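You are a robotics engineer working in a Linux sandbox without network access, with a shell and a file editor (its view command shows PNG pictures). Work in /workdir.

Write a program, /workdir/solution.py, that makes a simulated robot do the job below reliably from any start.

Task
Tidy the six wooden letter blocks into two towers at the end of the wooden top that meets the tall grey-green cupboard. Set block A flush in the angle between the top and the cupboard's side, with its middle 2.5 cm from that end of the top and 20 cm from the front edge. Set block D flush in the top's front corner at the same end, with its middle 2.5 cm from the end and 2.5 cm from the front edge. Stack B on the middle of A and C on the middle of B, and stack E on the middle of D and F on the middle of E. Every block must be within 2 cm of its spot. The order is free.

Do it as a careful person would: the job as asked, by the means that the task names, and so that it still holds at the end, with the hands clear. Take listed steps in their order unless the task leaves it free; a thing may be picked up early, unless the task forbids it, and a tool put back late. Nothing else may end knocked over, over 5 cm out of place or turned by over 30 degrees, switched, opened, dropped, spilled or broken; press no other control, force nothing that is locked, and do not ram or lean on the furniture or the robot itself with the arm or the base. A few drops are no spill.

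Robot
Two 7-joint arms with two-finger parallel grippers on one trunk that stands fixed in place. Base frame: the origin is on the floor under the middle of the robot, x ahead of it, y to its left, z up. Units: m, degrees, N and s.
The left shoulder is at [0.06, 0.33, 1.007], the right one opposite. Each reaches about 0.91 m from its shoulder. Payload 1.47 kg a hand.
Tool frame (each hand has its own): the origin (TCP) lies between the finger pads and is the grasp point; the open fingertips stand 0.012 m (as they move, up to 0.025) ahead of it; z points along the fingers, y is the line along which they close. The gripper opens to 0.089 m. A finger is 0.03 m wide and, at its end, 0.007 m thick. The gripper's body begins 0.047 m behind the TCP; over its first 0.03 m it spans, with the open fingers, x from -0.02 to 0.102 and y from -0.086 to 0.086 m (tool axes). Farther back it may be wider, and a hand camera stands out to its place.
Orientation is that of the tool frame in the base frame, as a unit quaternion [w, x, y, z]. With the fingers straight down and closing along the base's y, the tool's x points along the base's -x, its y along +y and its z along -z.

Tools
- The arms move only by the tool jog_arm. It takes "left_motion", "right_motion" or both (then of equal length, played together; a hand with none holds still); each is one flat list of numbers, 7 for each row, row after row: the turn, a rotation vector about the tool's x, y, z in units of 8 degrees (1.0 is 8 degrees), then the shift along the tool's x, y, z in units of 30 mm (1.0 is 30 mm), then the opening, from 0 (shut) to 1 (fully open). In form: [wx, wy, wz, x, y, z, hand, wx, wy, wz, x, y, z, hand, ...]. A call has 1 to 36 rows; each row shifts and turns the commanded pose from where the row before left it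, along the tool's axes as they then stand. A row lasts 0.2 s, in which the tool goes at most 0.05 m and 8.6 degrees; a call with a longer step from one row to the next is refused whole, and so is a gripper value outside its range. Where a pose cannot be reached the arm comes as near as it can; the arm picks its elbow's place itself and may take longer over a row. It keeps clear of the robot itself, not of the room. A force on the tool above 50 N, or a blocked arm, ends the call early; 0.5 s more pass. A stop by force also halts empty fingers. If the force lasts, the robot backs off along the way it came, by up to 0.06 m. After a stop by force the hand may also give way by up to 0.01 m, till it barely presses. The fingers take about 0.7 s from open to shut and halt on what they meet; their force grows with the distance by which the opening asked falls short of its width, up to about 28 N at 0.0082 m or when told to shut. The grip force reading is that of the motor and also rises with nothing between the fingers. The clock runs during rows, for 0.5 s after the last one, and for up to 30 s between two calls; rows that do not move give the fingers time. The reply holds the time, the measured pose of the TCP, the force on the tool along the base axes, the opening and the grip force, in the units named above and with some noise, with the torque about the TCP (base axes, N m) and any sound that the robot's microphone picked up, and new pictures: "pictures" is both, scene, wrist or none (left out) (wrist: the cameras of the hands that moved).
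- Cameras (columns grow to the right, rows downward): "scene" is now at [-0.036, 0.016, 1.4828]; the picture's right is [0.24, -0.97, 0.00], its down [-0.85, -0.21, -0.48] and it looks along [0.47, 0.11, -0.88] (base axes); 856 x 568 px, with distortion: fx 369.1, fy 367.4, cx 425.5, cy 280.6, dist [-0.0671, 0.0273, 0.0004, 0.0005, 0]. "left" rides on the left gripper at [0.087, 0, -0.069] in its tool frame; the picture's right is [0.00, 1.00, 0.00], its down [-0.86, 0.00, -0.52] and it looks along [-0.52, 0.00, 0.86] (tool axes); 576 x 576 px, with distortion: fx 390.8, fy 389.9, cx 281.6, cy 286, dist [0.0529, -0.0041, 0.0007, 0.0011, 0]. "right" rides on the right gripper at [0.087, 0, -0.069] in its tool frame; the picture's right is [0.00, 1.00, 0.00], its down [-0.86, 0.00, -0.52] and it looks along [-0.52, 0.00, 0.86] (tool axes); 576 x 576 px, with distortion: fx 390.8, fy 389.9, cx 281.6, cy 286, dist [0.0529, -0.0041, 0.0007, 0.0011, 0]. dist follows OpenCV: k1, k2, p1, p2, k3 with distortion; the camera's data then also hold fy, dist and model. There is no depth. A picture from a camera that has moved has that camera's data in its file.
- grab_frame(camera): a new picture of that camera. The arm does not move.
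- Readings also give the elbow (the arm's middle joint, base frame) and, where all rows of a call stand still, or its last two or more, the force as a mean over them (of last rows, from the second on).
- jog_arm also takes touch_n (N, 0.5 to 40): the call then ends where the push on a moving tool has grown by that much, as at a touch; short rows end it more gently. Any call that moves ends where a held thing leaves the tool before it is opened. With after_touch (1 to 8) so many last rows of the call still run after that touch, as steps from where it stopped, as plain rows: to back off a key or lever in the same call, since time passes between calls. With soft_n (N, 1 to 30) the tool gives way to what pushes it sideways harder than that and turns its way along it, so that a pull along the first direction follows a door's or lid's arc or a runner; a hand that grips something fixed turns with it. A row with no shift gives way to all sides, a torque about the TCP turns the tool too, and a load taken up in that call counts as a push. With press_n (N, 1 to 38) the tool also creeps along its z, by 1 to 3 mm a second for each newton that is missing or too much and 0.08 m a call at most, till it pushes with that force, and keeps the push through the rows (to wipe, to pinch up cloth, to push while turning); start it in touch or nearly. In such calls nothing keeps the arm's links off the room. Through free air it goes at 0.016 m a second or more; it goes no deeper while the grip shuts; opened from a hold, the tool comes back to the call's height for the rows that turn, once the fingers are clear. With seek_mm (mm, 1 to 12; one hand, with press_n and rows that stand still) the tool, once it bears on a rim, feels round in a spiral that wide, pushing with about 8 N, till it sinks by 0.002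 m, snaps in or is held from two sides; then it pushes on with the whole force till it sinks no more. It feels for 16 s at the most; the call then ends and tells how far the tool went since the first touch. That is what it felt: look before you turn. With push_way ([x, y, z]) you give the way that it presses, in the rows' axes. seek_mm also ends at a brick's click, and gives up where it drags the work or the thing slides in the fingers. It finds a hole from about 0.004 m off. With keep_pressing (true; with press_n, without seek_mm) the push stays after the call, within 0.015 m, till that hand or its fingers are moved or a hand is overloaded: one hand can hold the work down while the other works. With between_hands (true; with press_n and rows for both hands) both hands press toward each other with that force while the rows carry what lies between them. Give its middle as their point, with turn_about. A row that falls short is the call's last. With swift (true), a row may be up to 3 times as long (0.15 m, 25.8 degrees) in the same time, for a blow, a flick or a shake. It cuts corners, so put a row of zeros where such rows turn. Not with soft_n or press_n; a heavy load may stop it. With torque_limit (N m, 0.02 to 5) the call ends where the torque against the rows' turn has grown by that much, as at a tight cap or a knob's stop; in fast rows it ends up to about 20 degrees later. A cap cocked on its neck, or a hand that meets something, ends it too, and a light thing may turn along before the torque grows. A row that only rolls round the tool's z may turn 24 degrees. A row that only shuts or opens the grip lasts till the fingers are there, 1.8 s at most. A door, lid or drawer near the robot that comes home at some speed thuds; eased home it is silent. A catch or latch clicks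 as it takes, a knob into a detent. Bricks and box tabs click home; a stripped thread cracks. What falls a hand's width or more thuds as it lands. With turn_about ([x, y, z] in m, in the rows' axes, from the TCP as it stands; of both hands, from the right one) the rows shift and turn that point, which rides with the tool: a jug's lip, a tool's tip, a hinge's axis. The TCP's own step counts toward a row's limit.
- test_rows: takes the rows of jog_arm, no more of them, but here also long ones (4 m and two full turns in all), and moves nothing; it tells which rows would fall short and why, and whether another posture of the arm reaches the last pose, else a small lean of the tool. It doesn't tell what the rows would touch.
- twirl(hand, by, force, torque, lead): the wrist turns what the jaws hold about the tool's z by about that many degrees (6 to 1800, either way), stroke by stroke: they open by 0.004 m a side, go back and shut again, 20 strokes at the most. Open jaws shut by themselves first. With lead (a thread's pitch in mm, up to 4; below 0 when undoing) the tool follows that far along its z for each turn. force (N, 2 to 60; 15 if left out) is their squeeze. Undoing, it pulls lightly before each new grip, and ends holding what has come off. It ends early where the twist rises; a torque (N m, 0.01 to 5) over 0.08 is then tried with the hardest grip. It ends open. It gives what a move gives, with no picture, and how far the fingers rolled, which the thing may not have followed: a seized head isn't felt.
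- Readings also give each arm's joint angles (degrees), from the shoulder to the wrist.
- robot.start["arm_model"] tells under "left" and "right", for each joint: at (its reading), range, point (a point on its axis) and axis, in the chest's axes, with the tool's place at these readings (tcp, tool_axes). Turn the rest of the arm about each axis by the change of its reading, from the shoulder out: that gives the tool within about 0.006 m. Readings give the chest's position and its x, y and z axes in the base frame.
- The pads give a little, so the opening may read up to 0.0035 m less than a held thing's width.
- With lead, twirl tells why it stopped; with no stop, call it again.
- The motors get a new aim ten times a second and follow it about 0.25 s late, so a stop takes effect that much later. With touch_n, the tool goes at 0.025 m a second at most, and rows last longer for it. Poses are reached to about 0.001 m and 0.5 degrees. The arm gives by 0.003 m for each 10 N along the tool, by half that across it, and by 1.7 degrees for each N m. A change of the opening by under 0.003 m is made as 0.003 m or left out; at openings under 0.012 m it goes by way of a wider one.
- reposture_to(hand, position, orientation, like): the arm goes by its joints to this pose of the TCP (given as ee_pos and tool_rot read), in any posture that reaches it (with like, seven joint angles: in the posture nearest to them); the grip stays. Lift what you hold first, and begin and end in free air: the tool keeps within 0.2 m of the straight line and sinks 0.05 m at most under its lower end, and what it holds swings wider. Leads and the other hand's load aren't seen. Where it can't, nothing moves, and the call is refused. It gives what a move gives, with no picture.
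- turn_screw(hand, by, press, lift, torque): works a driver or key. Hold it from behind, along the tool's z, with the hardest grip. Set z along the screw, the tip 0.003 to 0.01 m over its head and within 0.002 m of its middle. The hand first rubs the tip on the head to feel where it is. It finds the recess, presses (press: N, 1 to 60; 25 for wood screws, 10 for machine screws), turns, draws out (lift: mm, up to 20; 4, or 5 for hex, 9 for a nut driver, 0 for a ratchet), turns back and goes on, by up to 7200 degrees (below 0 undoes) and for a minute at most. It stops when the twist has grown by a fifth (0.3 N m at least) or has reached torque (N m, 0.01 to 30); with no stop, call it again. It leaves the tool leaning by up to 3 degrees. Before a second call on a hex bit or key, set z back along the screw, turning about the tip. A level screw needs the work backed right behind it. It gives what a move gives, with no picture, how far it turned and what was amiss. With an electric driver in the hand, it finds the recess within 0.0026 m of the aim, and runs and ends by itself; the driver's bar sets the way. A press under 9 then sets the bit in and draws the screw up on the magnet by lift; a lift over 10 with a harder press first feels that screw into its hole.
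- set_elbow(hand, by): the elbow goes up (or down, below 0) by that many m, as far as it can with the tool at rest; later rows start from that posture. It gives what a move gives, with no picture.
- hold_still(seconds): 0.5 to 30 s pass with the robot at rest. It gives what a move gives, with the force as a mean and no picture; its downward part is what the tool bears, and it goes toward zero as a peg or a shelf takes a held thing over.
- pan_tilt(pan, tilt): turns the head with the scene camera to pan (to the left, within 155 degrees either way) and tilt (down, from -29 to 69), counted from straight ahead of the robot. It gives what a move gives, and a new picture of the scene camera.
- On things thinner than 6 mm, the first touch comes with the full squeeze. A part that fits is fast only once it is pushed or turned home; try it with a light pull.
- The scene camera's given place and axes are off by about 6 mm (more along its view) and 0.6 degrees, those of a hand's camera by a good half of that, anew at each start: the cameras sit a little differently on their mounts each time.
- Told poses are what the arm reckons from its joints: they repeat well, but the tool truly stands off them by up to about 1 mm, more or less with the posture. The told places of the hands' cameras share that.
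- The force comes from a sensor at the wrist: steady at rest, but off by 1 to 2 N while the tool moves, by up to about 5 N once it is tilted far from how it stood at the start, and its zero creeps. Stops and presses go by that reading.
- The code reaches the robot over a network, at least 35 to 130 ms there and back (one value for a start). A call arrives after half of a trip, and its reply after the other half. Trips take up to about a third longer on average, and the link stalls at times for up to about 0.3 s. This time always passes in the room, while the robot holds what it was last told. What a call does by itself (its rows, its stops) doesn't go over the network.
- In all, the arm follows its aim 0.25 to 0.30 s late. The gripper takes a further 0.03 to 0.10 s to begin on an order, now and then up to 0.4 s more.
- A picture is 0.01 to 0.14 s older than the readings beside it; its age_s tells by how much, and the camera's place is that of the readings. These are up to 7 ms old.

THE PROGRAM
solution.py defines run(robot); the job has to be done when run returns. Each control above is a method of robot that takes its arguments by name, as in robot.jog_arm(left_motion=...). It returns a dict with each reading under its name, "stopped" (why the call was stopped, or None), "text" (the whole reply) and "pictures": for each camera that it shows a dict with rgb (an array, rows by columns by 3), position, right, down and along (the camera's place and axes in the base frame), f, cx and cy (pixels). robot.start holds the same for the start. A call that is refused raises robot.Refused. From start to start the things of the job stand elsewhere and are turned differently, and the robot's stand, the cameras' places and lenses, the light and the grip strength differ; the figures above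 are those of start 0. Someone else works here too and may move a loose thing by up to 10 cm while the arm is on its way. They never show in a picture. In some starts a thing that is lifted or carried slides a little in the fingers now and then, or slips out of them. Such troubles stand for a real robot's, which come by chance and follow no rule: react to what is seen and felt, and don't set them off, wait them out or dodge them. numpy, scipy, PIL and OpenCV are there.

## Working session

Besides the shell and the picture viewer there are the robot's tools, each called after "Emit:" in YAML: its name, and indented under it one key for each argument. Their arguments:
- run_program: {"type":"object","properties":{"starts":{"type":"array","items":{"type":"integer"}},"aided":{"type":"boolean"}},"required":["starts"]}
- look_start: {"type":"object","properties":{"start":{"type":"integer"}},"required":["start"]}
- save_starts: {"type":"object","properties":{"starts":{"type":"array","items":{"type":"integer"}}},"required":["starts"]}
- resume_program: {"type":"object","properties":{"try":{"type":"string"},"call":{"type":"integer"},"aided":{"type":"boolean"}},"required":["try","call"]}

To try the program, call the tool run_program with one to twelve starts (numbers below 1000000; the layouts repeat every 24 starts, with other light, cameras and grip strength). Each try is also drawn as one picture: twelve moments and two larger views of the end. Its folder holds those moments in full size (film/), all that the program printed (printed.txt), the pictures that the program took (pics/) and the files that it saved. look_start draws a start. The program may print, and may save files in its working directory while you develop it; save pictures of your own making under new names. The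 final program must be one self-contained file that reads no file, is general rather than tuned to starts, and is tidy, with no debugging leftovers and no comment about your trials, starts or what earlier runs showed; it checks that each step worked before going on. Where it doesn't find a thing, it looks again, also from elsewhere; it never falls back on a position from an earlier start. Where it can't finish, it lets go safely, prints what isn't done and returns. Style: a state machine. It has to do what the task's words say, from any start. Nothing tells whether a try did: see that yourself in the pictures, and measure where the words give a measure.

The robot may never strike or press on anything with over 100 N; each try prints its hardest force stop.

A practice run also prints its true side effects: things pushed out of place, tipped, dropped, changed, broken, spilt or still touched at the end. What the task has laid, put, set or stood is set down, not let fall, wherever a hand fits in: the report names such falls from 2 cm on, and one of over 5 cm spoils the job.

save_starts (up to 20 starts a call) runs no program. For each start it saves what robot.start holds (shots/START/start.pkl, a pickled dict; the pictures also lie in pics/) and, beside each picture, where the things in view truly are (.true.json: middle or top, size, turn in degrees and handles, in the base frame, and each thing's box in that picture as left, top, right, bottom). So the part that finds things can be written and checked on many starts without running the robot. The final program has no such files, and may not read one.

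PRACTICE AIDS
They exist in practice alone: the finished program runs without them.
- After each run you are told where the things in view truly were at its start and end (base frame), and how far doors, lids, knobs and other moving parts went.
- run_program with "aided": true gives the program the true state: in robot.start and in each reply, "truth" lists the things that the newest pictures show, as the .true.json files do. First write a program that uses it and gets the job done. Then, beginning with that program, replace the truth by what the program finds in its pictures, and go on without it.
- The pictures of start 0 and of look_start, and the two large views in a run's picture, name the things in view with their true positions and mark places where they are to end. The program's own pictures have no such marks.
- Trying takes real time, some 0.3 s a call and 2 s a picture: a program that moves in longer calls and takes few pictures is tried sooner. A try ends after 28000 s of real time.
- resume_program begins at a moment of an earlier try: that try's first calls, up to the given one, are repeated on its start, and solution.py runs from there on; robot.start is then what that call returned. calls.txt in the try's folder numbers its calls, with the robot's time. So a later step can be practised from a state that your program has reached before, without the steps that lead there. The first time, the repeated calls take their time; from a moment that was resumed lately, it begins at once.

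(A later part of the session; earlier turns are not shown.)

```bash
cd /workdir && sed -n 1150,1800p solution.py | head -c 29500
```

```text
        depths, sideways = np.arange(0.07, 0.25, 0.03), np.arange(0.13, 0.5, 0.03)
        grid = flat_grid(depths, sideways, SIDE / 2).reshape(-1, 3)
        room_around = self.room.clutter_distance(grid)
        grid = self.room.to_base(grid)
        for block in self.others:
            room_around = np.minimum(room_around, length((grid - block.centre)[:, :2]) - SIDE / 2)
        cost = (length(grid - source.centre) + 1.5 * length(grid - target.centre)
                - 3 * np.minimum(room_around, 0.1))
        return [Block(grid[i], self.room.yaw) for i in np.argsort(cost) if room_around[i] > 0.05]

    def plan_aside(self, source, places, suits=lambda move: True, goes_on=lambda move: True):
        """A Move to one of these free places, or None."""
        grips = first(grips for grips in (GRIPS, FETCHING_GRIPS) if self.can_take(source, grips)) or []
        for place in places[:6] + places[6::4][:6]:
            for yaw in (0, 22 * DEG, -22 * DEG):
                move = self.plan(source, replace(place, yaw=place.yaw + yaw), grips=grips, suits=suits)
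                if move and goes_on(move):
                    return move
        return None

    def plan_toward(self, source, target):
        """A Move to the target, or else to a place from which the block can go on to it; as
        square to the target as the arms' reach allows. Or None."""
        places = self.free_places(source, target)
        if not self.can_take(source, GRIPS):
            return self.plan_aside(source, places)
        for most in (0, 8, 16, 32):
            twists = TWISTS[np.abs(TWISTS) <= most * DEG + 1e-6]
            if any(self.settings(arm, grip, target, twists) for arm in self.arms for grip in GRIPS):
                move = self.plan(source, target, twists) or self.plan_aside(
                    source, places, goes_on=lambda move: self.plan(move.target, target, twists))
                if move:
                    return move
        return None

    def plan_tipping(self, source):
        """A Move that turns a block's side at +x up, or None."""
        places, options = self.free_places(source, source), []
        for arm, (grip, release) in itertools.product(self.arms, TIPPING_GRIPS):
            grasps = self.grasps(arm, grip, [source.sides[0 if grip.lean > 0 else 2]])
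            for place in places[:16:2] if grasps else []:
                settings = self.settings(arm, release, place, [0.0, 45 * DEG])
                options += self.options(arm, grip, grasps, release, settings)
        return self.best_that_works(options)

    def plan_righting(self, source):
        """A Move that turns a block's side at +x up, or takes it to where that can be done; or None."""
        return self.plan_tipping(source) or self.plan_aside(
            source, self.free_places(source, source),
            suits=lambda move: np.cos(move.turns(source).yaw - self.room.yaw) < -0.5,
            goes_on=lambda move: self.plan_tipping(move.turns(source)))

    def place_for_held(self, move):
        """A free place on which the block in the hand can be set down, or None."""
        arm, grip = move.arm, move.release
        held = Block(arm.pose.position, arm.pose.heading)
        for place in self.free_places(held, held)[:24:2]:
            settings = [side for _, side in self.settings(arm, grip, place, [0.0, 45 * DEG])]
            for side in sorted(settings, key=lambda side: abs(wrap(side.yaw - held.yaw))):
                if side.apart(move.target) > SIDE and self.rehearse_setting(arm, arm.here, grip, side):
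                    return side
        return None


# ---------------------------------------------------------------------------- the robot

class Body:
    """The robot's controls, with the arms' state kept up to date."""

    def __init__(self, robot):
        self.robot = robot
        self.arms = {hand: Arm(hand, robot.start) for hand in HANDS}
        self.openings = {hand: arm.width for hand, arm in self.arms.items()}
        self.mounts = {camera: np.zeros(6) for camera in (*HANDS, "scene")}

    def view(self, camera, reply=None):
        reply = reply or self.robot.grab_frame(camera=camera)
        return View(camera, reply["pictures"][camera], self.mounts[camera])

    def view_from_head(self, pan, tilt):
        self.robot.pan_tilt(pan=pan, tilt=tilt)
        return self.view("scene")

    def read(self, reply):
        for arm in self.arms.values():
            arm.read(reply)

    def raise_elbow(self, arm):
        self.read(self.robot.set_elbow(hand=arm.hand, by=0.15))

    def untwist(self, arm):
        """Turn an upright upper arm about itself to the middle of its range, and tip it back a bit."""
        place = arm.pose.position + 0.05 * arm.homeward(arm.pose.position)
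        like = np.degrees([bearing(place - arm.shoulder), -10 * DEG, 0, *arm.joints[3:]])
        *xyz, w = Rotation.from_matrix(arm.axes).as_quat().tolist()
        with suppress(self.robot.Refused):
            self.read(self.robot.reposture_to(hand=arm.hand, position=place.tolist(),
                                              orientation=[w, *xyz], like=like.tolist()))

    def drive(self, arm, poses, opening=None, **guard):
        """Move through the poses and come to rest. Returns whether the hand got to the last."""
        if opening is not None:
            self.openings[arm.hand] = opening
        hand = min(self.openings[arm.hand] / FULL_OPENING, 1.0)
        goal = poses[-1] if poses else arm.pose
        rows, position, axes = [], arm.pose.position, arm.axes
        for pose in [*poses, goal, goal]:
            spin = turn_of(axes.T @ pose.axes) / ROW_TURN
            parts = int(np.ceil(length(spin) / 1.05)) or 1
            for _ in range(parts):
                shift = axes.T @ (pose.position - position) / ROW_SHIFT
                rows.append([*spin / parts, *shift / parts, hand])
                axes = axes @ turn(spin / parts * ROW_TURN)
            position = pose.position
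        for batch in np.array_split(rows, int(np.ceil(len(rows) / MAX_ROWS))):
            reply = self.robot.jog_arm(**{f"{arm.hand}_motion": batch.ravel().tolist()}, **guard)
            self.read(reply)
            if reply["stopped"]:
                return False
        return (length(arm.pose.position - goal.position) < 0.004
                and length(turn_of(arm.axes.T @ goal.axes)) < 2 * DEG)


# ---------------------------------------------------------------------------- the job

TOLERANCE = 0.008     # a block farther than this from its target is set again
NEIGHBOURLY = 0.12    # blocks this near each other may be in the hand's way
MOVES_PER_BLOCK = 24  # moves begun for one block before it is left
MOST_STEPS = 600      # states passed before the job is given up
LOOK_HEIGHT = 0.17    # least height of a hand over the top while it looks around
OPEN_AIR = (0.10, 0.35, 0.0)         # over this point of the top either arm has room all round
PLAY_AREA = (0.17, 0.30, 0.0), 0.33  # middle and reach, on the top, of where blocks are sought
HEAD_POSES = [(0, 48), (-12, 45), (10, 52), (-5, 40)]  # pans and tilts in degrees, tried in turn
# Points over the top that each hand looks straight down on, for the edges and the other things.
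OVERHEAD_VIEWS = {"right": [(0.27, 0.24, SIDE), (0.08, 0.12, 0.0)],
                  "left": [(0.27, 0.38, 2 * SIDE), (0.16, 0.48, 2 * SIDE), (0.08, 0.58, SIDE)]}
SEARCH_PLACES = [(0.12, 0.15, SIDE), (0.15, 0.36, SIDE), (0.28, 0.25, SIDE), (0.15, 0.55, SIDE)]


class State(Enum):
    FIND_TOP = auto()     # the top's height, roughly
    FIND_CORNER = auto()  # its corner and the cupboard, roughly
    SURVEY = auto()       # cameras, edges, blocks and other things, closely
    CHOOSE = auto()       # the next block, and how to move it
    APPROACH = auto()     # go above the block and look again
    GRASP = auto()
    CARRY = auto()
    SET_DOWN = auto()
    CHECK = auto()        # see where the block has come to stand
    PUT_AWAY = auto()     # the block in the hand can't go to its target: find it another place
    DROPPED = auto()      # the block has slipped out of the hand, or is left where it touches down
    SEARCH = auto()       # look around for blocks whose place isn't known
    INSPECT = auto()      # see which way up a block lies that may have tumbled
    REVIEW = auto()       # look at the finished towers
    FINISH = auto()       # let go, clear the hands and report
    END = auto()


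class Job:
    """The state machine. Each state is the method of that name, which returns the next state."""

    def __init__(self, robot):
        self.robot, self.body = robot, Body(robot)
        self.arms = list(self.body.arms.values())
        self.busy = None        # the arm that is away from its parking place
        self.head_poses = list(HEAD_POSES)
        self.rough_height = None
        self.room = None
        self.overview = None    # the head's picture of the top
        self.blocks = {}        # where the blocks are believed to be
        self.last_seen = {}     # where blocks were before they were lost
        self.mirages = []       # outlines that proved not to be blocks
        self.settled = set()    # blocks that the hand has set down
        self.tumbled = set()    # blocks that may lie another way up than is known
        self.lying = {}         # for blocks that lie wrongly, the bearing of the side to turn up
        self.left = {}          # blocks that are given up, with the reason
        self.tries = Counter()  # moves begun, by block
        self.move = None
        self.failed = []        # moves that didn't work out
        self.setbacks = 0       # times that the block in the hand couldn't be set down
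        self.trouble = None     # why the job as a whole ends early

    def run(self):
        state = State.FIND_TOP
        for step in itertools.count():
            if step == MOST_STEPS:
                state = self.give_up("it takes too many steps")
            try:
                state = getattr(self, state.name.lower())()
            except self.robot.Refused as refusal:
                state = self.give_up(f"a move was refused ({refusal})")
            if state is State.END:
                return

    def give_up(self, trouble):
        self.trouble = trouble
        return State.FINISH

    # What is known.

    def target(self, letter):
        if letter in SUPPORTS:
            return Block(self.blocks[SUPPORTS[letter]].centre + UP * SIDE, self.room.yaw)
        return Block(self.room.spot(letter), self.room.yaw)

    def ready_for(self, letter):
        return letter not in SUPPORTS or self.in_place(SUPPORTS[letter])

    def in_place(self, letter):
        return (letter in self.blocks and letter in self.settled and self.ready_for(letter)
                and length(self.blocks[letter].centre - self.target(letter).centre) < TOLERANCE)

    def covered(self, block):
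        return any(other.above(block) for other in self.blocks.values())

    def forget(self, letter):
        if letter in self.blocks:
            self.last_seen[letter] = self.blocks.pop(letter)

    def planner(self, letter, without=(), slack=0.0):
        blocks = {name: block for name, block in self.blocks.items() if name not in without}
        return Planner(self.arms, self.busy, self.room, blocks, letter, self.failed, slack)

    @property
    def legs(self):
        """A planner for the legs of the move that is under way."""
        return self.planner(self.move.letter, slack=0.002)

    def letters_in(self, view, levels):
        """The blocks whose letters a picture shows: at these levels, or where they are expected."""
        middle, reach = self.room.to_base(PLAY_AREA[0]), PLAY_AREA[1]
        seen = {}
        for level in levels:
            for sighting in find_panels(view, self.room.height + SIDE * (level + 1), middle, reach):
                supported = any(map(sighting.block.above, self.blocks.values()))
                if level == 0 or supported and sighting.letter not in self.blocks:
                    seen[sighting.letter] = sighting.block
        for letter, block in self.blocks.items():
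            sighting = read_panel(view, block.top, block.centre[:2])
            if sighting and sighting.clear and sighting.letter == letter:
                seen[letter] = sighting.block
            elif letter in seen and is_side_of(view, seen[letter], block):
                del seen[letter]
        return seen

    def observe(self, view, focus=None, levels=(0,)):
        """Take in a picture. The block in `focus` is measured anew, others only if they have
        moved. Returns the blocks seen, and those that have moved."""
        seen = self.letters_in(view, levels)
        if focus in self.blocks and focus not in seen:
            block = recognise(view, self.blocks[focus], focus)
            if block and not any(map(block.overlaps, seen.values())):
                seen[focus] = block
        moved = {letter for letter, block in seen.items()
                 if letter not in self.blocks or block.differs(self.blocks[letter])}
        self.blocks.update({letter: seen[letter] for letter in seen if letter in moved | {focus}})
        for letter, block in list(self.blocks.items()):
            if letter not in seen and any(block.above(other) or block.overlaps(other)
                                          for other in seen.values()):
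                self.forget(letter)
        return set(seen), moved

    def find_bare_block(self, views):
        """A block with no letter on top, on the wooden top or on another block; or None."""
        def possible(centres):
            local = self.room.to_top(centres)
            free = self.room.clutter_distance(local.reshape(-1, 3)).reshape(local.shape[:2]) > 0.01
            for block in [*self.blocks.values(), *self.mirages]:
                free &= length(centres - block.centre) > 0.035
            return free & (local[..., :2].min(axis=-1) > 0)

        areas = [(self.room.to_base(PLAY_AREA[0]) + UP * SIDE / 2, PLAY_AREA[1])]
        areas += [(block.centre + UP * SIDE, SIDE / 2) for block in self.blocks.values()]
        return first(find_bare_top(views, *area, possible) for area in areas)

    # Getting about with an empty hand.

    def parking_pose(self, arm, height):
        place = arm.shoulder[:2] + [0.22, np.copysign(0.12, arm.shoulder[1])]
        return arm.hanging_at(np.array([*place, height + 0.22]))

    def pilot(self, arm):
        return Pilot(arm, self.room, self.blocks.values(), self.body.openings[arm.hand])

    def go_to(self, arm, pose):
        """Returns whether the hand got there."""
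        route = self.pilot(arm).travel(arm.here, pose)
        return bool(route) and self.body.drive(arm, route.poses)

    def straighten(self):
        """Work twists the upper arm. Where that stands upright, it can be turned back on the spot."""
        arm = self.busy
        if arm and abs(arm.joints[2]) > 45 * DEG:
            outward = -arm.homeward(self.room.to_base(OPEN_AIR))
            if self.go_to(arm, arm.hanging_at(arm.shoulder + outward * UPRIGHT_REACH + UP * 0.06)):
                self.body.raise_elbow(arm)
                self.body.untwist(arm)

    def park(self):
        """Take the busy arm out of the other's way and raise its elbow. Returns whether it got there."""
        if self.busy:
            self.straighten()
            if not self.go_to(self.busy, self.parking_pose(self.busy, self.room.height)):
                return False
            self.body.raise_elbow(self.busy)
        self.busy = None
        return True

    def engage(self, arm):
        """Make this arm the busy one, if the other can be parked."""
        if arm is self.busy or self.park():
            self.busy = arm
        return arm is self.busy

    def look_at(self, arm, point, roll, lean=-28 * DEG):
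        """A picture of a point, or of as near it as this arm gets with that roll; or None."""
        if not self.engage(arm):
            return None
        pilot = Pilot(arm, self.room, self.blocks.values(), FULL_OPENING)
        heading = bearing(point - arm.shoulder) + roll
        home, off_cupboard = arm.homeward(point), yawed(self.room.yaw)[:, 1]
        shifts = lattice(np.arange(0, 0.3, 0.03), [0, 0.04, 0.08, 0.12]) @ [home, off_cupboard]
        for shift in sorted(shifts.reshape(-1, 3), key=length):
            pose = arm.looking_at(point + shift, heading, lean * np.cos(roll), 0.27)
            pose = pose.at_height(max(pose.position[2], self.room.height + LOOK_HEIGHT))
            route = pilot.travel(arm.here, pose)
            if route:
                self.body.drive(arm, route.poses, FULL_OPENING)
                return self.body.view(arm.hand)
        return None

    def look_around(self, arm, point):
        """Pictures of a point from four sides."""
        rolls = arm.in_turn(np.array([135, 45, -45, -135]) * DEG)
        return filter(None, (self.look_at(arm, point, roll) for roll in rolls))

    def look_at_sides(self, arm, block):
        """Pictures that show a block's top, each with another of its sides."""
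        views = []
        for roll in arm.in_turn([arm.roll(block.centre, side.yaw) for side in block.sides]):
            before = block.centre + yawed(bearing(block.centre - arm.shoulder) + roll)[:, 0] * 0.08
            views.append(self.look_at(arm, before, np.clip(roll, -EASY_ROLL, EASY_ROLL), lean=0.0))
        return [view for view in views if view and view.shows(block.centre)]

    def arms_for(self, point):
        """Both arms, the handier for this point first."""
        return sorted(self.arms, key=lambda arm: length(point - arm.shoulder) - 0.1 * (arm is self.busy))

    def rise(self, arm, z):
        """Go up to a height: drawn back where the reach needs that, else as far as the arm gets."""
        pilot, straight_up = self.pilot(arm), arm.pose.at_height(max(z, arm.pose.position[2]))
        goal = pilot.above(arm.pose, z - arm.pose.position[2])
        route = goal and pilot.straight(arm.here, goal)
        poses = route.poses if route else list(filter(arm.reaches, between(arm.pose, straight_up)))
        self.body.drive(arm, poses)

    def lower(self, arm, z):
        """Go down slowly until something is touched, to this height at most."""
        self.body.drive(arm, between(arm.pose, arm.pose.at_height(z), step=0.0015), touch_n=2.5)

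    def look_again(self, letter):
        """The block's place counts as known only if the busy hand's camera now shows it."""
        seen, _ = self.observe(self.body.view(self.busy.hand), focus=letter)
        if letter not in seen:
            self.forget(letter)
        return State.CHOOSE

    # The states.

    def find_top(self):
        body, pairs, height = self.body, [], None
        views = {arm.hand: body.view(arm.hand, self.robot.start) for arm in self.arms}
        for shift in ([-0.07, 0, 0], [0, 0.05, 0.03], [0.07, 0, 0.03]):
            for arm in self.arms:
                body.drive(arm, between(arm.pose, arm.pose.shifted(np.array(shift))))
                pairs.append((views[arm.hand], body.view(arm.hand)))
                views[arm.hand] = pairs[-1][1]
            height = find_height(pairs)
            if height:
                break
        else:
            return self.give_up("the wooden top was not found")
        for arm in self.arms:
            body.drive(arm, between(arm.pose, facing_like(self.parking_pose(arm, height), arm.pose)))
            body.raise_elbow(arm)
        self.rough_height = height
        return State.FIND_CORNER

    def find_corner(self):
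        if not self.head_poses:
            return self.give_up("the top's corner and the blocks could not be measured")
        self.park()
        self.overview = self.body.view_from_head(*self.head_poses.pop(0))
        room = rough_corner(self.overview, self.rough_height)
        front = room and find_cupboard_front(self.overview, room)
        if room is None or front is None and self.head_poses:
            return State.FIND_CORNER
        room.cupboard_front = front or 0.0
        self.room = room
        return State.SURVEY

    def survey(self):
        room, views, records = self.room, [], []
        middle, reach = room.to_base(PLAY_AREA[0]), PLAY_AREA[1]
        for offset in ([0, 0, 0], [-0.04, -0.08, 0], [0.04, 0.06, 0]):
            for arm in self.arms[::-1]:
                new = list(self.look_around(arm, room.to_base(np.add([0.15, 0.33, SIDE], offset))))
                roll = np.copysign(45 * DEG, arm.roll(arm.pose.position, arm.pose.heading))
                new += filter(None, (self.look_at(arm, room.to_base(np.add(place, offset)), roll)
                                     for place in OVERHEAD_VIEWS[arm.hand]))
                records += [(view, sighting) for view in new
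                            for sighting in find_panels(view, room.height + SIDE, middle, reach)]
                views += new
            if any(sum(view.camera == hand for view, _ in records) < 8 for hand in HANDS):
                continue
            mounts = {hand: self.body.mounts[hand] for hand in HANDS}
            height, misfit = calibrate(records, mounts, room.height)
            edges = fit_edges(views, Room([*room.corner[:2], height], room.yaw))
            if edges and misfit < 1.5:
                break
        else:
            return State.FIND_CORNER
        edges.cupboard_front = room.cupboard_front + edges.to_top(room.corner)[0]
        self.room = edges
        self.blocks = agreed_blocks(records, height)
        self.room.gaps = map_clutter([self.overview, *views], self.room, self.blocks.values())
        return State.CHOOSE

    def choose(self):
        wanted = [letter for letter in LETTERS if letter not in self.left]
        if any(letter not in self.blocks for letter in wanted):
            return State.SEARCH
        if self.tumbled & self.blocks.keys():
            return State.INSPECT
        letter = first(name for name in wanted if self.ready_for(name) and not self.in_place(name))
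        if letter is None:
            return State.REVIEW
        self.tries[letter] += 1
        if self.tries[letter] > MOVES_PER_BLOCK:
            self.left[letter] = "it could not be brought to its spot"
            return State.CHOOSE
        self.straighten()
        self.move = self.plan_for(letter)
        if self.move:
            return State.APPROACH
        if self.busy or self.failed:
            self.park()
            self.failed.clear()
        else:
            self.left[letter] = "there is no safe way to move it"
        return State.CHOOSE

    def plan_for(self, letter):
        """The next move for a block: its own, or one that makes room for it."""
        source, target, planner = self.blocks[letter], self.target(letter), self.planner(letter)
        loose = {name: block for name, block in self.blocks.items()
                 if name != letter and not self.in_place(name)}
        in_the_way = [name for name, block in loose.items()
                      if block.above(source) or block.apart(target) < 1.5 * SIDE]
        if not in_the_way:
            righting = letter in self.lying and self.tries[letter] < MOVES_PER_BLOCK // 2
            move = (righting and planner.plan_righting(source.facing(self.lying[letter]))
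                    or planner.plan_toward(source, target))
            if move:
                return move
            near = [name for name, block in loose.items()
                    if min(block.apart(source), block.apart(target)) < NEIGHBOURLY]
            if near and self.planner(letter, without=near).plan_toward(source, target):
                in_the_way = near
        for name in sorted(in_the_way, key=lambda name: loose[name].apart(source)):
            planner = self.planner(name)
            places = [place for place in planner.free_places(loose[name], loose[name])
                      if min(place.apart(source), place.apart(target)) > NEIGHBOURLY + 0.005]
            move = not self.covered(loose[name]) and planner.plan_aside(loose[name], places)
            if move:
                return move
        return None

    def approach(self):
        move, arm = self.move, self.move.arm
        route = self.engage(arm) and self.legs.to_block(arm, arm.here, move.grip, move.source)
        if not (route and self.body.drive(arm, route.poses, move.grip.opening)):
            self.failed.append(move)
            return State.CHOOSE
        seen, moved = self.observe(self.body.view(arm.hand), focus=move.letter)
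        # A block that a search has just found where it was lost is only hidden from here.
        hidden = move.letter in self.last_seen and not self.last_seen[move.letter].differs(move.source)
        if move.letter not in self.blocks or not (move.letter in seen or hidden):
            self.forget(move.letter)
            return State.SEARCH
        if moved:
            return State.CHOOSE
        move.source = self.blocks[move.letter].facing(move.source.yaw)
        return State.GRASP

    def grasp(self):
        move, arm = self.move, self.move.arm
        route = self.legs.onto_block(arm, arm.here, move.grip, move.source)
        if route and self.body.drive(arm, route.poses, touch_n=4):
            self.body.drive(arm, [], 0.0)
            if arm.holds_block and arm.width < move.grip.width + 0.003:
                self.settled.discard(move.letter)
                self.setbacks = 0
                return State.CARRY
            self.body.drive(arm, [], move.grip.opening)
        self.failed.append(move)
        self.rise(arm, move.source.centre[2] + LOOK_RISE)
        return self.look_again(move.letter)

    def carry(self):
        move, arm = self.move, self.move.arm
        route = self.legs.to_target(arm, arm.here, move.release, move.target)
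        arrived = route and self.body.drive(arm, route.poses)
        if not arm.holds_block:
            return State.DROPPED
        return State.SET_DOWN if arrived else State.PUT_AWAY

    def set_down(self):
        move, arm = self.move, self.move.arm
        support = SUPPORTS.get(move.letter) if move.target.top > self.room.height + 1.5 * SIDE else None
        if support:
            self.observe(self.body.view(arm.hand), focus=support)
            if not self.in_place(support):
                return State.PUT_AWAY
            move.target = replace(move.target, centre=self.target(move.letter).centre)
        route = self.legs.onto_target(arm, arm.here, move.release, move.target)
        if not route:
            return State.PUT_AWAY
        rest = route.end.position[2] - NEARLY_DOWN
        if self.body.drive(arm, route.poses, touch_n=4) and arm.holds_block:
            self.lower(arm, rest - 0.008)
        if not arm.holds_block:
            return State.DROPPED
        early = arm.pose.position[2] - rest  # by how much the block has slid down in the fingers
        if not -0.006 < early < SIDE - 0.003:
            self.forget(support)
            return State.DROPPED if self.setbacks and early > 0 else State.PUT_AWAY
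        self.body.drive(arm, [], move.grip.opening)
        self.blocks[move.letter] = move.target
        self.settled.add(move.letter)
        if self.lying.pop(move.letter, None) is not None and not self.in_place(move.letter):
            self.tumbled.add(move.letter)
        return State.CHECK

    def check(self):
        move, arm = self.move, self.move.arm
        route = self.legs.off_block(arm, arm.here, move.release, move.target)
        if not (route and self.body.drive(arm, route.poses)):
            self.rise(arm, move.target.centre[2] + LOOK_RISE)
        return self.look_again(move.letter)

    def put_away(self):
        move, arm = self.move, self.move.arm
        self.failed.append(replace(move))
        self.setbacks += 1
        place = self.setbacks <= 3 and self.planner(move.letter).place_for_held(move)
        if place:
            move.target = place
            return State.CARRY
        self.lower(arm, self.room.height)
        return State.DROPPED

    def dropped(self):
        move, arm = self.move, self.move.arm
        if not arm.holds_block:
            print(f"Block {move.letter} slipped out of the fingers.")
        self.forget(move.letter)
        self.last_seen[move.letter] = Block(arm.pose.position, 0.0)
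        self.tumbled.add(move.letter)
        self.body.drive(arm, [], move.grip.opening)
        self.rise(arm, self.room.height + LOOK_HEIGHT)
        return self.look_again(move.letter)

    def search(self):
        def missing():
            return [letter for letter in LETTERS if letter not in {*self.blocks, *self.left}]

        places = [self.room.to_base([*self.room.to_top(self.last_seen[letter].centre)[:2], SIDE])
                  for letter in missing() if letter in self.last_seen]
        for place in [*places, *self.room.to_base(SEARCH_PLACES)]:
            for arm in self.arms_for(place):
                views = []
                for view in self.look_around(arm, place):
                    self.observe(view, levels=(0, 1, 2))
                    views.append(view)
                    if not missing():
                        return State.CHOOSE
                bare = self.find_bare_block(views)
                if bare:
                    self.tumbled.add(missing()[0])
                    self.blocks[missing()[0]] = bare
                    return State.INSPECT
        self.left.update({letter: "it was not found" for letter in missing()})
        
```

```bash
cd /workdir && ls runs | tail -12; ls runs/030* runs/031* | head -80; cat dev/build.sh dev/mk.sh; ls dev/src; cat dev/ev.py
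```

```text
031_start14717
031_start186655
031_start2433
031_start296290
031_start408412
031_start528037
031_start53331
031_start600608
031_start7214
031_start864006
031_start945443
031_start96972
runs/030_start133339:
calls.txt
film
film.png
pics
printed.txt
solution.py

runs/030_start193922:
calls.txt
film
film.png
pics
printed.txt
solution.py

runs/030_start21837:
calls.txt
film
film.png
pics
printed.txt
solution.py

runs/030_start29631:
calls.txt
film
film.png
pics
printed.txt
solution.py

runs/030_start360070:
calls.txt
film
film.png
pics
printed.txt
solution.py

runs/030_start38833:
calls.txt
film
film.png
pics
printed.txt
solution.py

runs/030_start480280:
calls.txt
film
film.png
pics
printed.txt
solution.py

runs/030_start65255:
calls.txt
film
film.png
pics
printed.txt
solution.py

runs/030_start732018:
calls.txt
film
film.png
pics
printed.txt
solution.py

runs/030_start753960:
calls.txt
film
film.png
pics
printed.txt
solution.py

#!/bin/bash
cd /workdir; cat dev/src/*.py > dev/sol.py
#!/bin/bash
cd /workdir; bash dev/build.sh; cat dev/sol.py "$@" dev/trace.py dev/wrap.py > solution.py; python3 -m py_compile solution.py
00_head.py
10_view.py
20_letters.py
30_bare.py
40_room.py
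45_survey.py
50_arm.py
60_hands.py
70_job.py
"""events in aided logs: blocks that moved while not in the hand"""
import sys,os; sys.path.insert(0,'/workdir/dev')
from lg import *
def events(run):
    log=load(run,False); prev=None; out=[]
    for i,(n,k,r,t) in enumerate(log):
        T=truth(r)
        if not T or not t: continue
        if n in('jog_arm','set_elbow'): last=r
        if prev is None: prev={}
        if len(T)==6: named=dict(zip('ABCDEF',T))
        else: continue
        for L,x in named.items():
            c=np.array(x['centre'])
            if L in prev and length(c-prev[L])>.0035:
                held=t['move'] and t['move'][0]==L and t['state'] in('carry','set_down','put_away')
                if not held: out.append('%s@%d(%s %s) %s>%s t%s'%(L,i,t['state'],t['move'] and t['move'][0],prev[L][:2],c,x.get('tilt')))
            prev[L]=c
    return out
if __name__=='__main__':
    for run in sorted(os.listdir('/workdir/runs')):
        if any(run.startswith(a) for a in sys.argv[1:]) and os.path.exists(f'/workdir/runs/{run}/log.pkl'):
            try: print(run,*events(run),sep='\n   ')
            except Exception as e: print(run,'ERR',e)
```

View /workdir/runs/031_start53331/film.png

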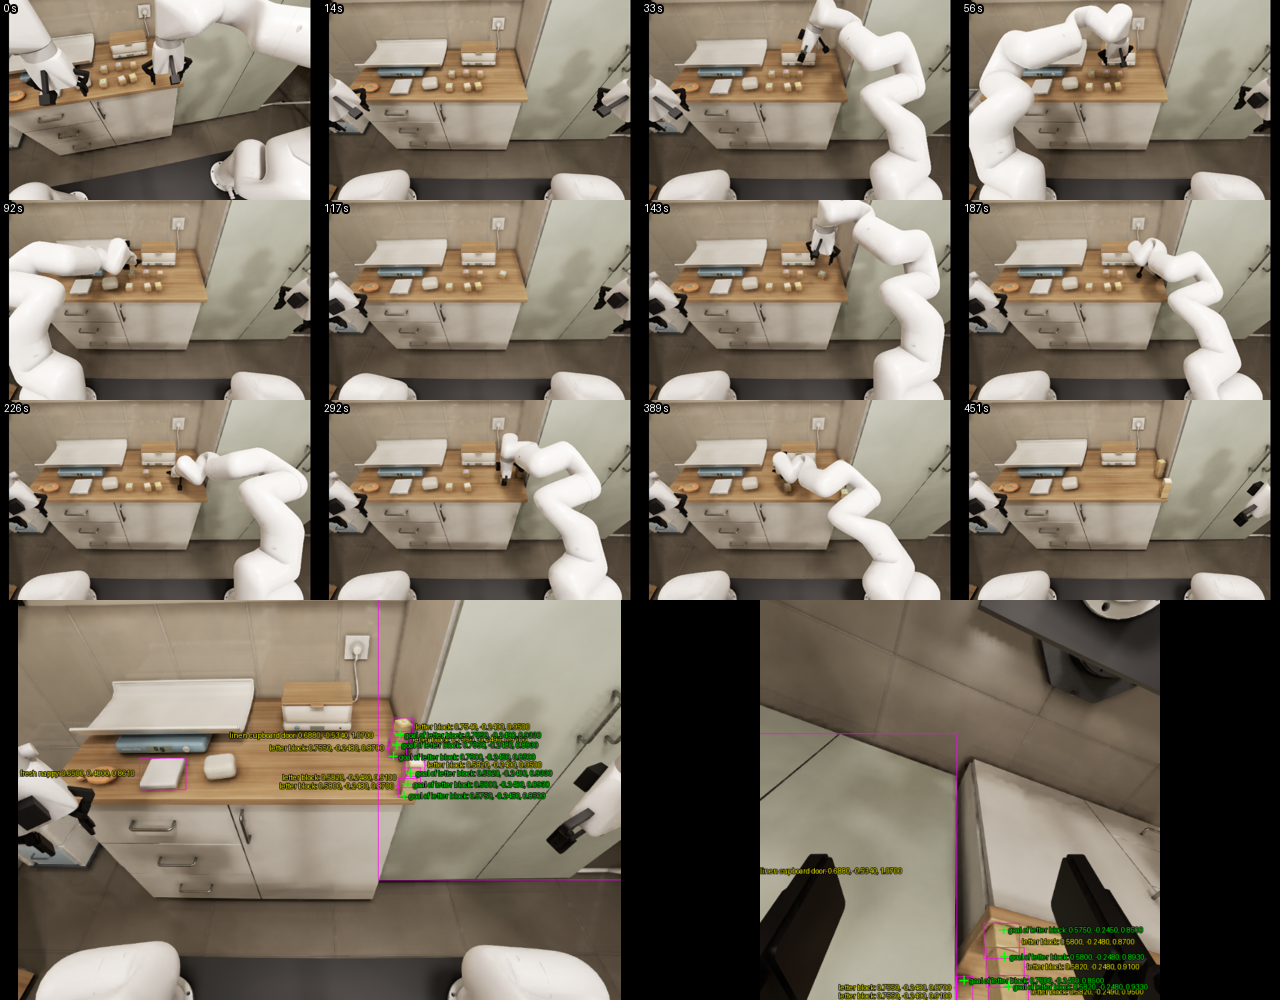

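```bash
cd /workdir && for r in runs/030_* runs/031_*; do printf "%s same=%s slips=%s other=%s\n" $r $(cmp -s $r/solution.py solution.py && echo y || echo n) $(grep -c slipped $r/printed.txt) "$(grep -v slipped $r/printed.txt | tr '\n' '|')"; done; tail -n 45 solution.py; sed -n 810,860p solution.py
```

```text
runs/030_start133339 same=y slips=0 other=Both towers stand.|
runs/030_start193922 same=y slips=0 other=Both towers stand.|
runs/030_start21837 same=y slips=0 other=Both towers stand.|
runs/030_start29631 same=y slips=0 other=Both towers stand.|
runs/030_start360070 same=y slips=0 other=Both towers stand.|
runs/030_start38833 same=y slips=3 other=Both towers stand.|
runs/030_start480280 same=y slips=0 other=Both towers stand.|
runs/030_start65255 same=y slips=0 other=Both towers stand.|
runs/030_start732018 same=y slips=0 other=Both towers stand.|
runs/030_start753960 same=y slips=0 other=Both towers stand.|
runs/030_start9065 same=y slips=4 other=Both towers stand.|
runs/030_start984020 same=y slips=0 other=Both towers stand.|
runs/031_start14717 same=y slips=3 other=Both towers stand.|
runs/031_start186655 same=y slips=0 other=Both towers stand.|
runs/031_start2433 same=y slips=0 other=Both towers stand.|
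runs/031_start296290 same=y slips=1 other=Both towers stand.|
runs/031_start408412 same=y slips=0 other=Both towers stand.|
runs/031_start528037 same=y slips=0 other=Both towers stand.|
runs/031_start53331 same=y slips=1 other=Both towers stand.|
runs/031_start600608 same=y slips=0 other=Both towers stand.|
runs/031_start7214 same=y slips=3 other=Both towers stand.|
runs/031_start864006 same=y slips=1 other=Both towers stand.|
runs/031_start945443 same=y slips=0 other=Both towers stand.|
runs/031_start96972 same=y slips=2 other=Both towers stand.|
        for view in views:
            self.observe(view)
        self.forget(letter)
        block = on_top or find_bare_top(views, middle, 0.015)
        if not block or any(map(block.overlaps, self.blocks.values())):
            self.mirages.append(self.last_seen[letter])
            return State.CHOOSE
        self.blocks[letter] = block
        side = side_to_turn_up(views, block, letter, bool(on_top))
        if side is not None:
            self.lying[letter] = side
        return State.CHOOSE

    def review(self):
        for tower in TOWERS:
            letter = first(filter(self.in_place, tower[::-1]))
            if letter is None:
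                continue
            point = self.blocks[letter].centre + UP * SIDE / 2
            arms = sorted(self.arms, key=lambda arm: arm is not self.busy)
            views = itertools.chain.from_iterable(self.look_around(arm, point) for arm in arms)
            if not any(letter in self.observe(view, focus=letter)[0] for view in views):
                self.forget(letter)
            if not self.in_place(letter):
                return State.CHOOSE
        return State.FINISH

    def finish(self):
        with suppress(self.robot.Refused):
            if self.busy and self.busy.holds_block:
                self.lower(self.busy, self.room.height)
                self.body.drive(self.busy, [], self.move.grip.opening)
                self.rise(self.busy, self.room.height + LOOK_HEIGHT)
            self.park()
        undone = [letter for letter in LETTERS if not self.in_place(letter)]
        for letter in undone:
            reason = self.left.get(letter) or self.trouble or "the block under it is not in place"
            print(f"Not done: block {letter}, because {reason}.")
        if not undone:
            print("Both towers stand.")
        return State.END


def run(robot):
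    Job(robot).run()
    def hanging_at(self, place):
        """A pose with the fingers straight down, and the wrist rolled much as it is now."""
        roll = np.clip(self.roll(self.pose.position, self.pose.heading), -EASY_ROLL, EASY_ROLL)
        return Pose(place, bearing(place - self.shoulder) + roll)

    def in_turn(self, rolls):
        """These rolls in the order that takes the least turning."""
        return sorted(rolls, reverse=bool(self.roll(self.pose.position, self.pose.heading) > 0))

    def looking_at(self, point, heading, lean, distance):
        pose = Pose(point, heading, lean)
        return pose.shifted(-pose.axes @ (self.eye + distance * self.gaze / length(self.gaze)))


class Pilot:
    """Finds routes for one arm among given blocks, with a given opening and load. All its margins
    are less by `slack`, so that a move once begun doesn't fail for a hair's breadth."""

    def __init__(self, arm, room, blocks, opening, load=None, slack=0.0):
        self.arm, self.room, self.blocks, self.slack = arm, room, list(blocks), slack
        self.spheres, self.loaded = hand_spheres(opening), load is not None
        if self.loaded:
            hull = BLOCK_HULL @ (turn([0, load.lean, 0]) @ yawed(load.askew)).T + load.offset
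            self.spheres = np.vstack([self.spheres, np.column_stack([hull, np.zeros(len(hull))])])

    def gaps(self, pose):
        """Two rows: each sphere's distance from the room, and from the blocks."""
        centres = self.spheres[:, :3] @ pose.axes.T + pose.position
        to_blocks = np.ones(len(centres))
        for block in self.blocks:
            to_blocks = np.minimum(to_blocks, box_distance(centres, block.centre, block.axes, SIDE / 2))
        return np.array([self.room.distance(centres), to_blocks]) - self.spheres[:, 3] + self.slack

    def fits(self, pose):
        return self.arm.reaches(pose, self.slack) and self.gaps(pose).min() > CLEARANCE

    def straight(self, before, *stops, leeway=CLEARANCE):
        """The route that follows `before` straight through these stops, or None. A part that
        starts too close to something may move as long as it comes no closer."""
        poses, last = [], before.end
        for stop in stops:
            poses += between(last, stop)
            last = stop
        allowed = np.minimum(self.gaps(before.end) - 0.001,
                             np.clip(self.gaps(last) - 0.001, CLEARANCE, leeway))
        for pose in reversed(poses):
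            if not self.arm.reaches(pose, self.slack) or (self.gaps(pose) < allowed).any():
                return None
        joints, forearm = self.arm.step(before.joints, before.end) or (before.joints, None)
        if forearm is None:
            return None
```

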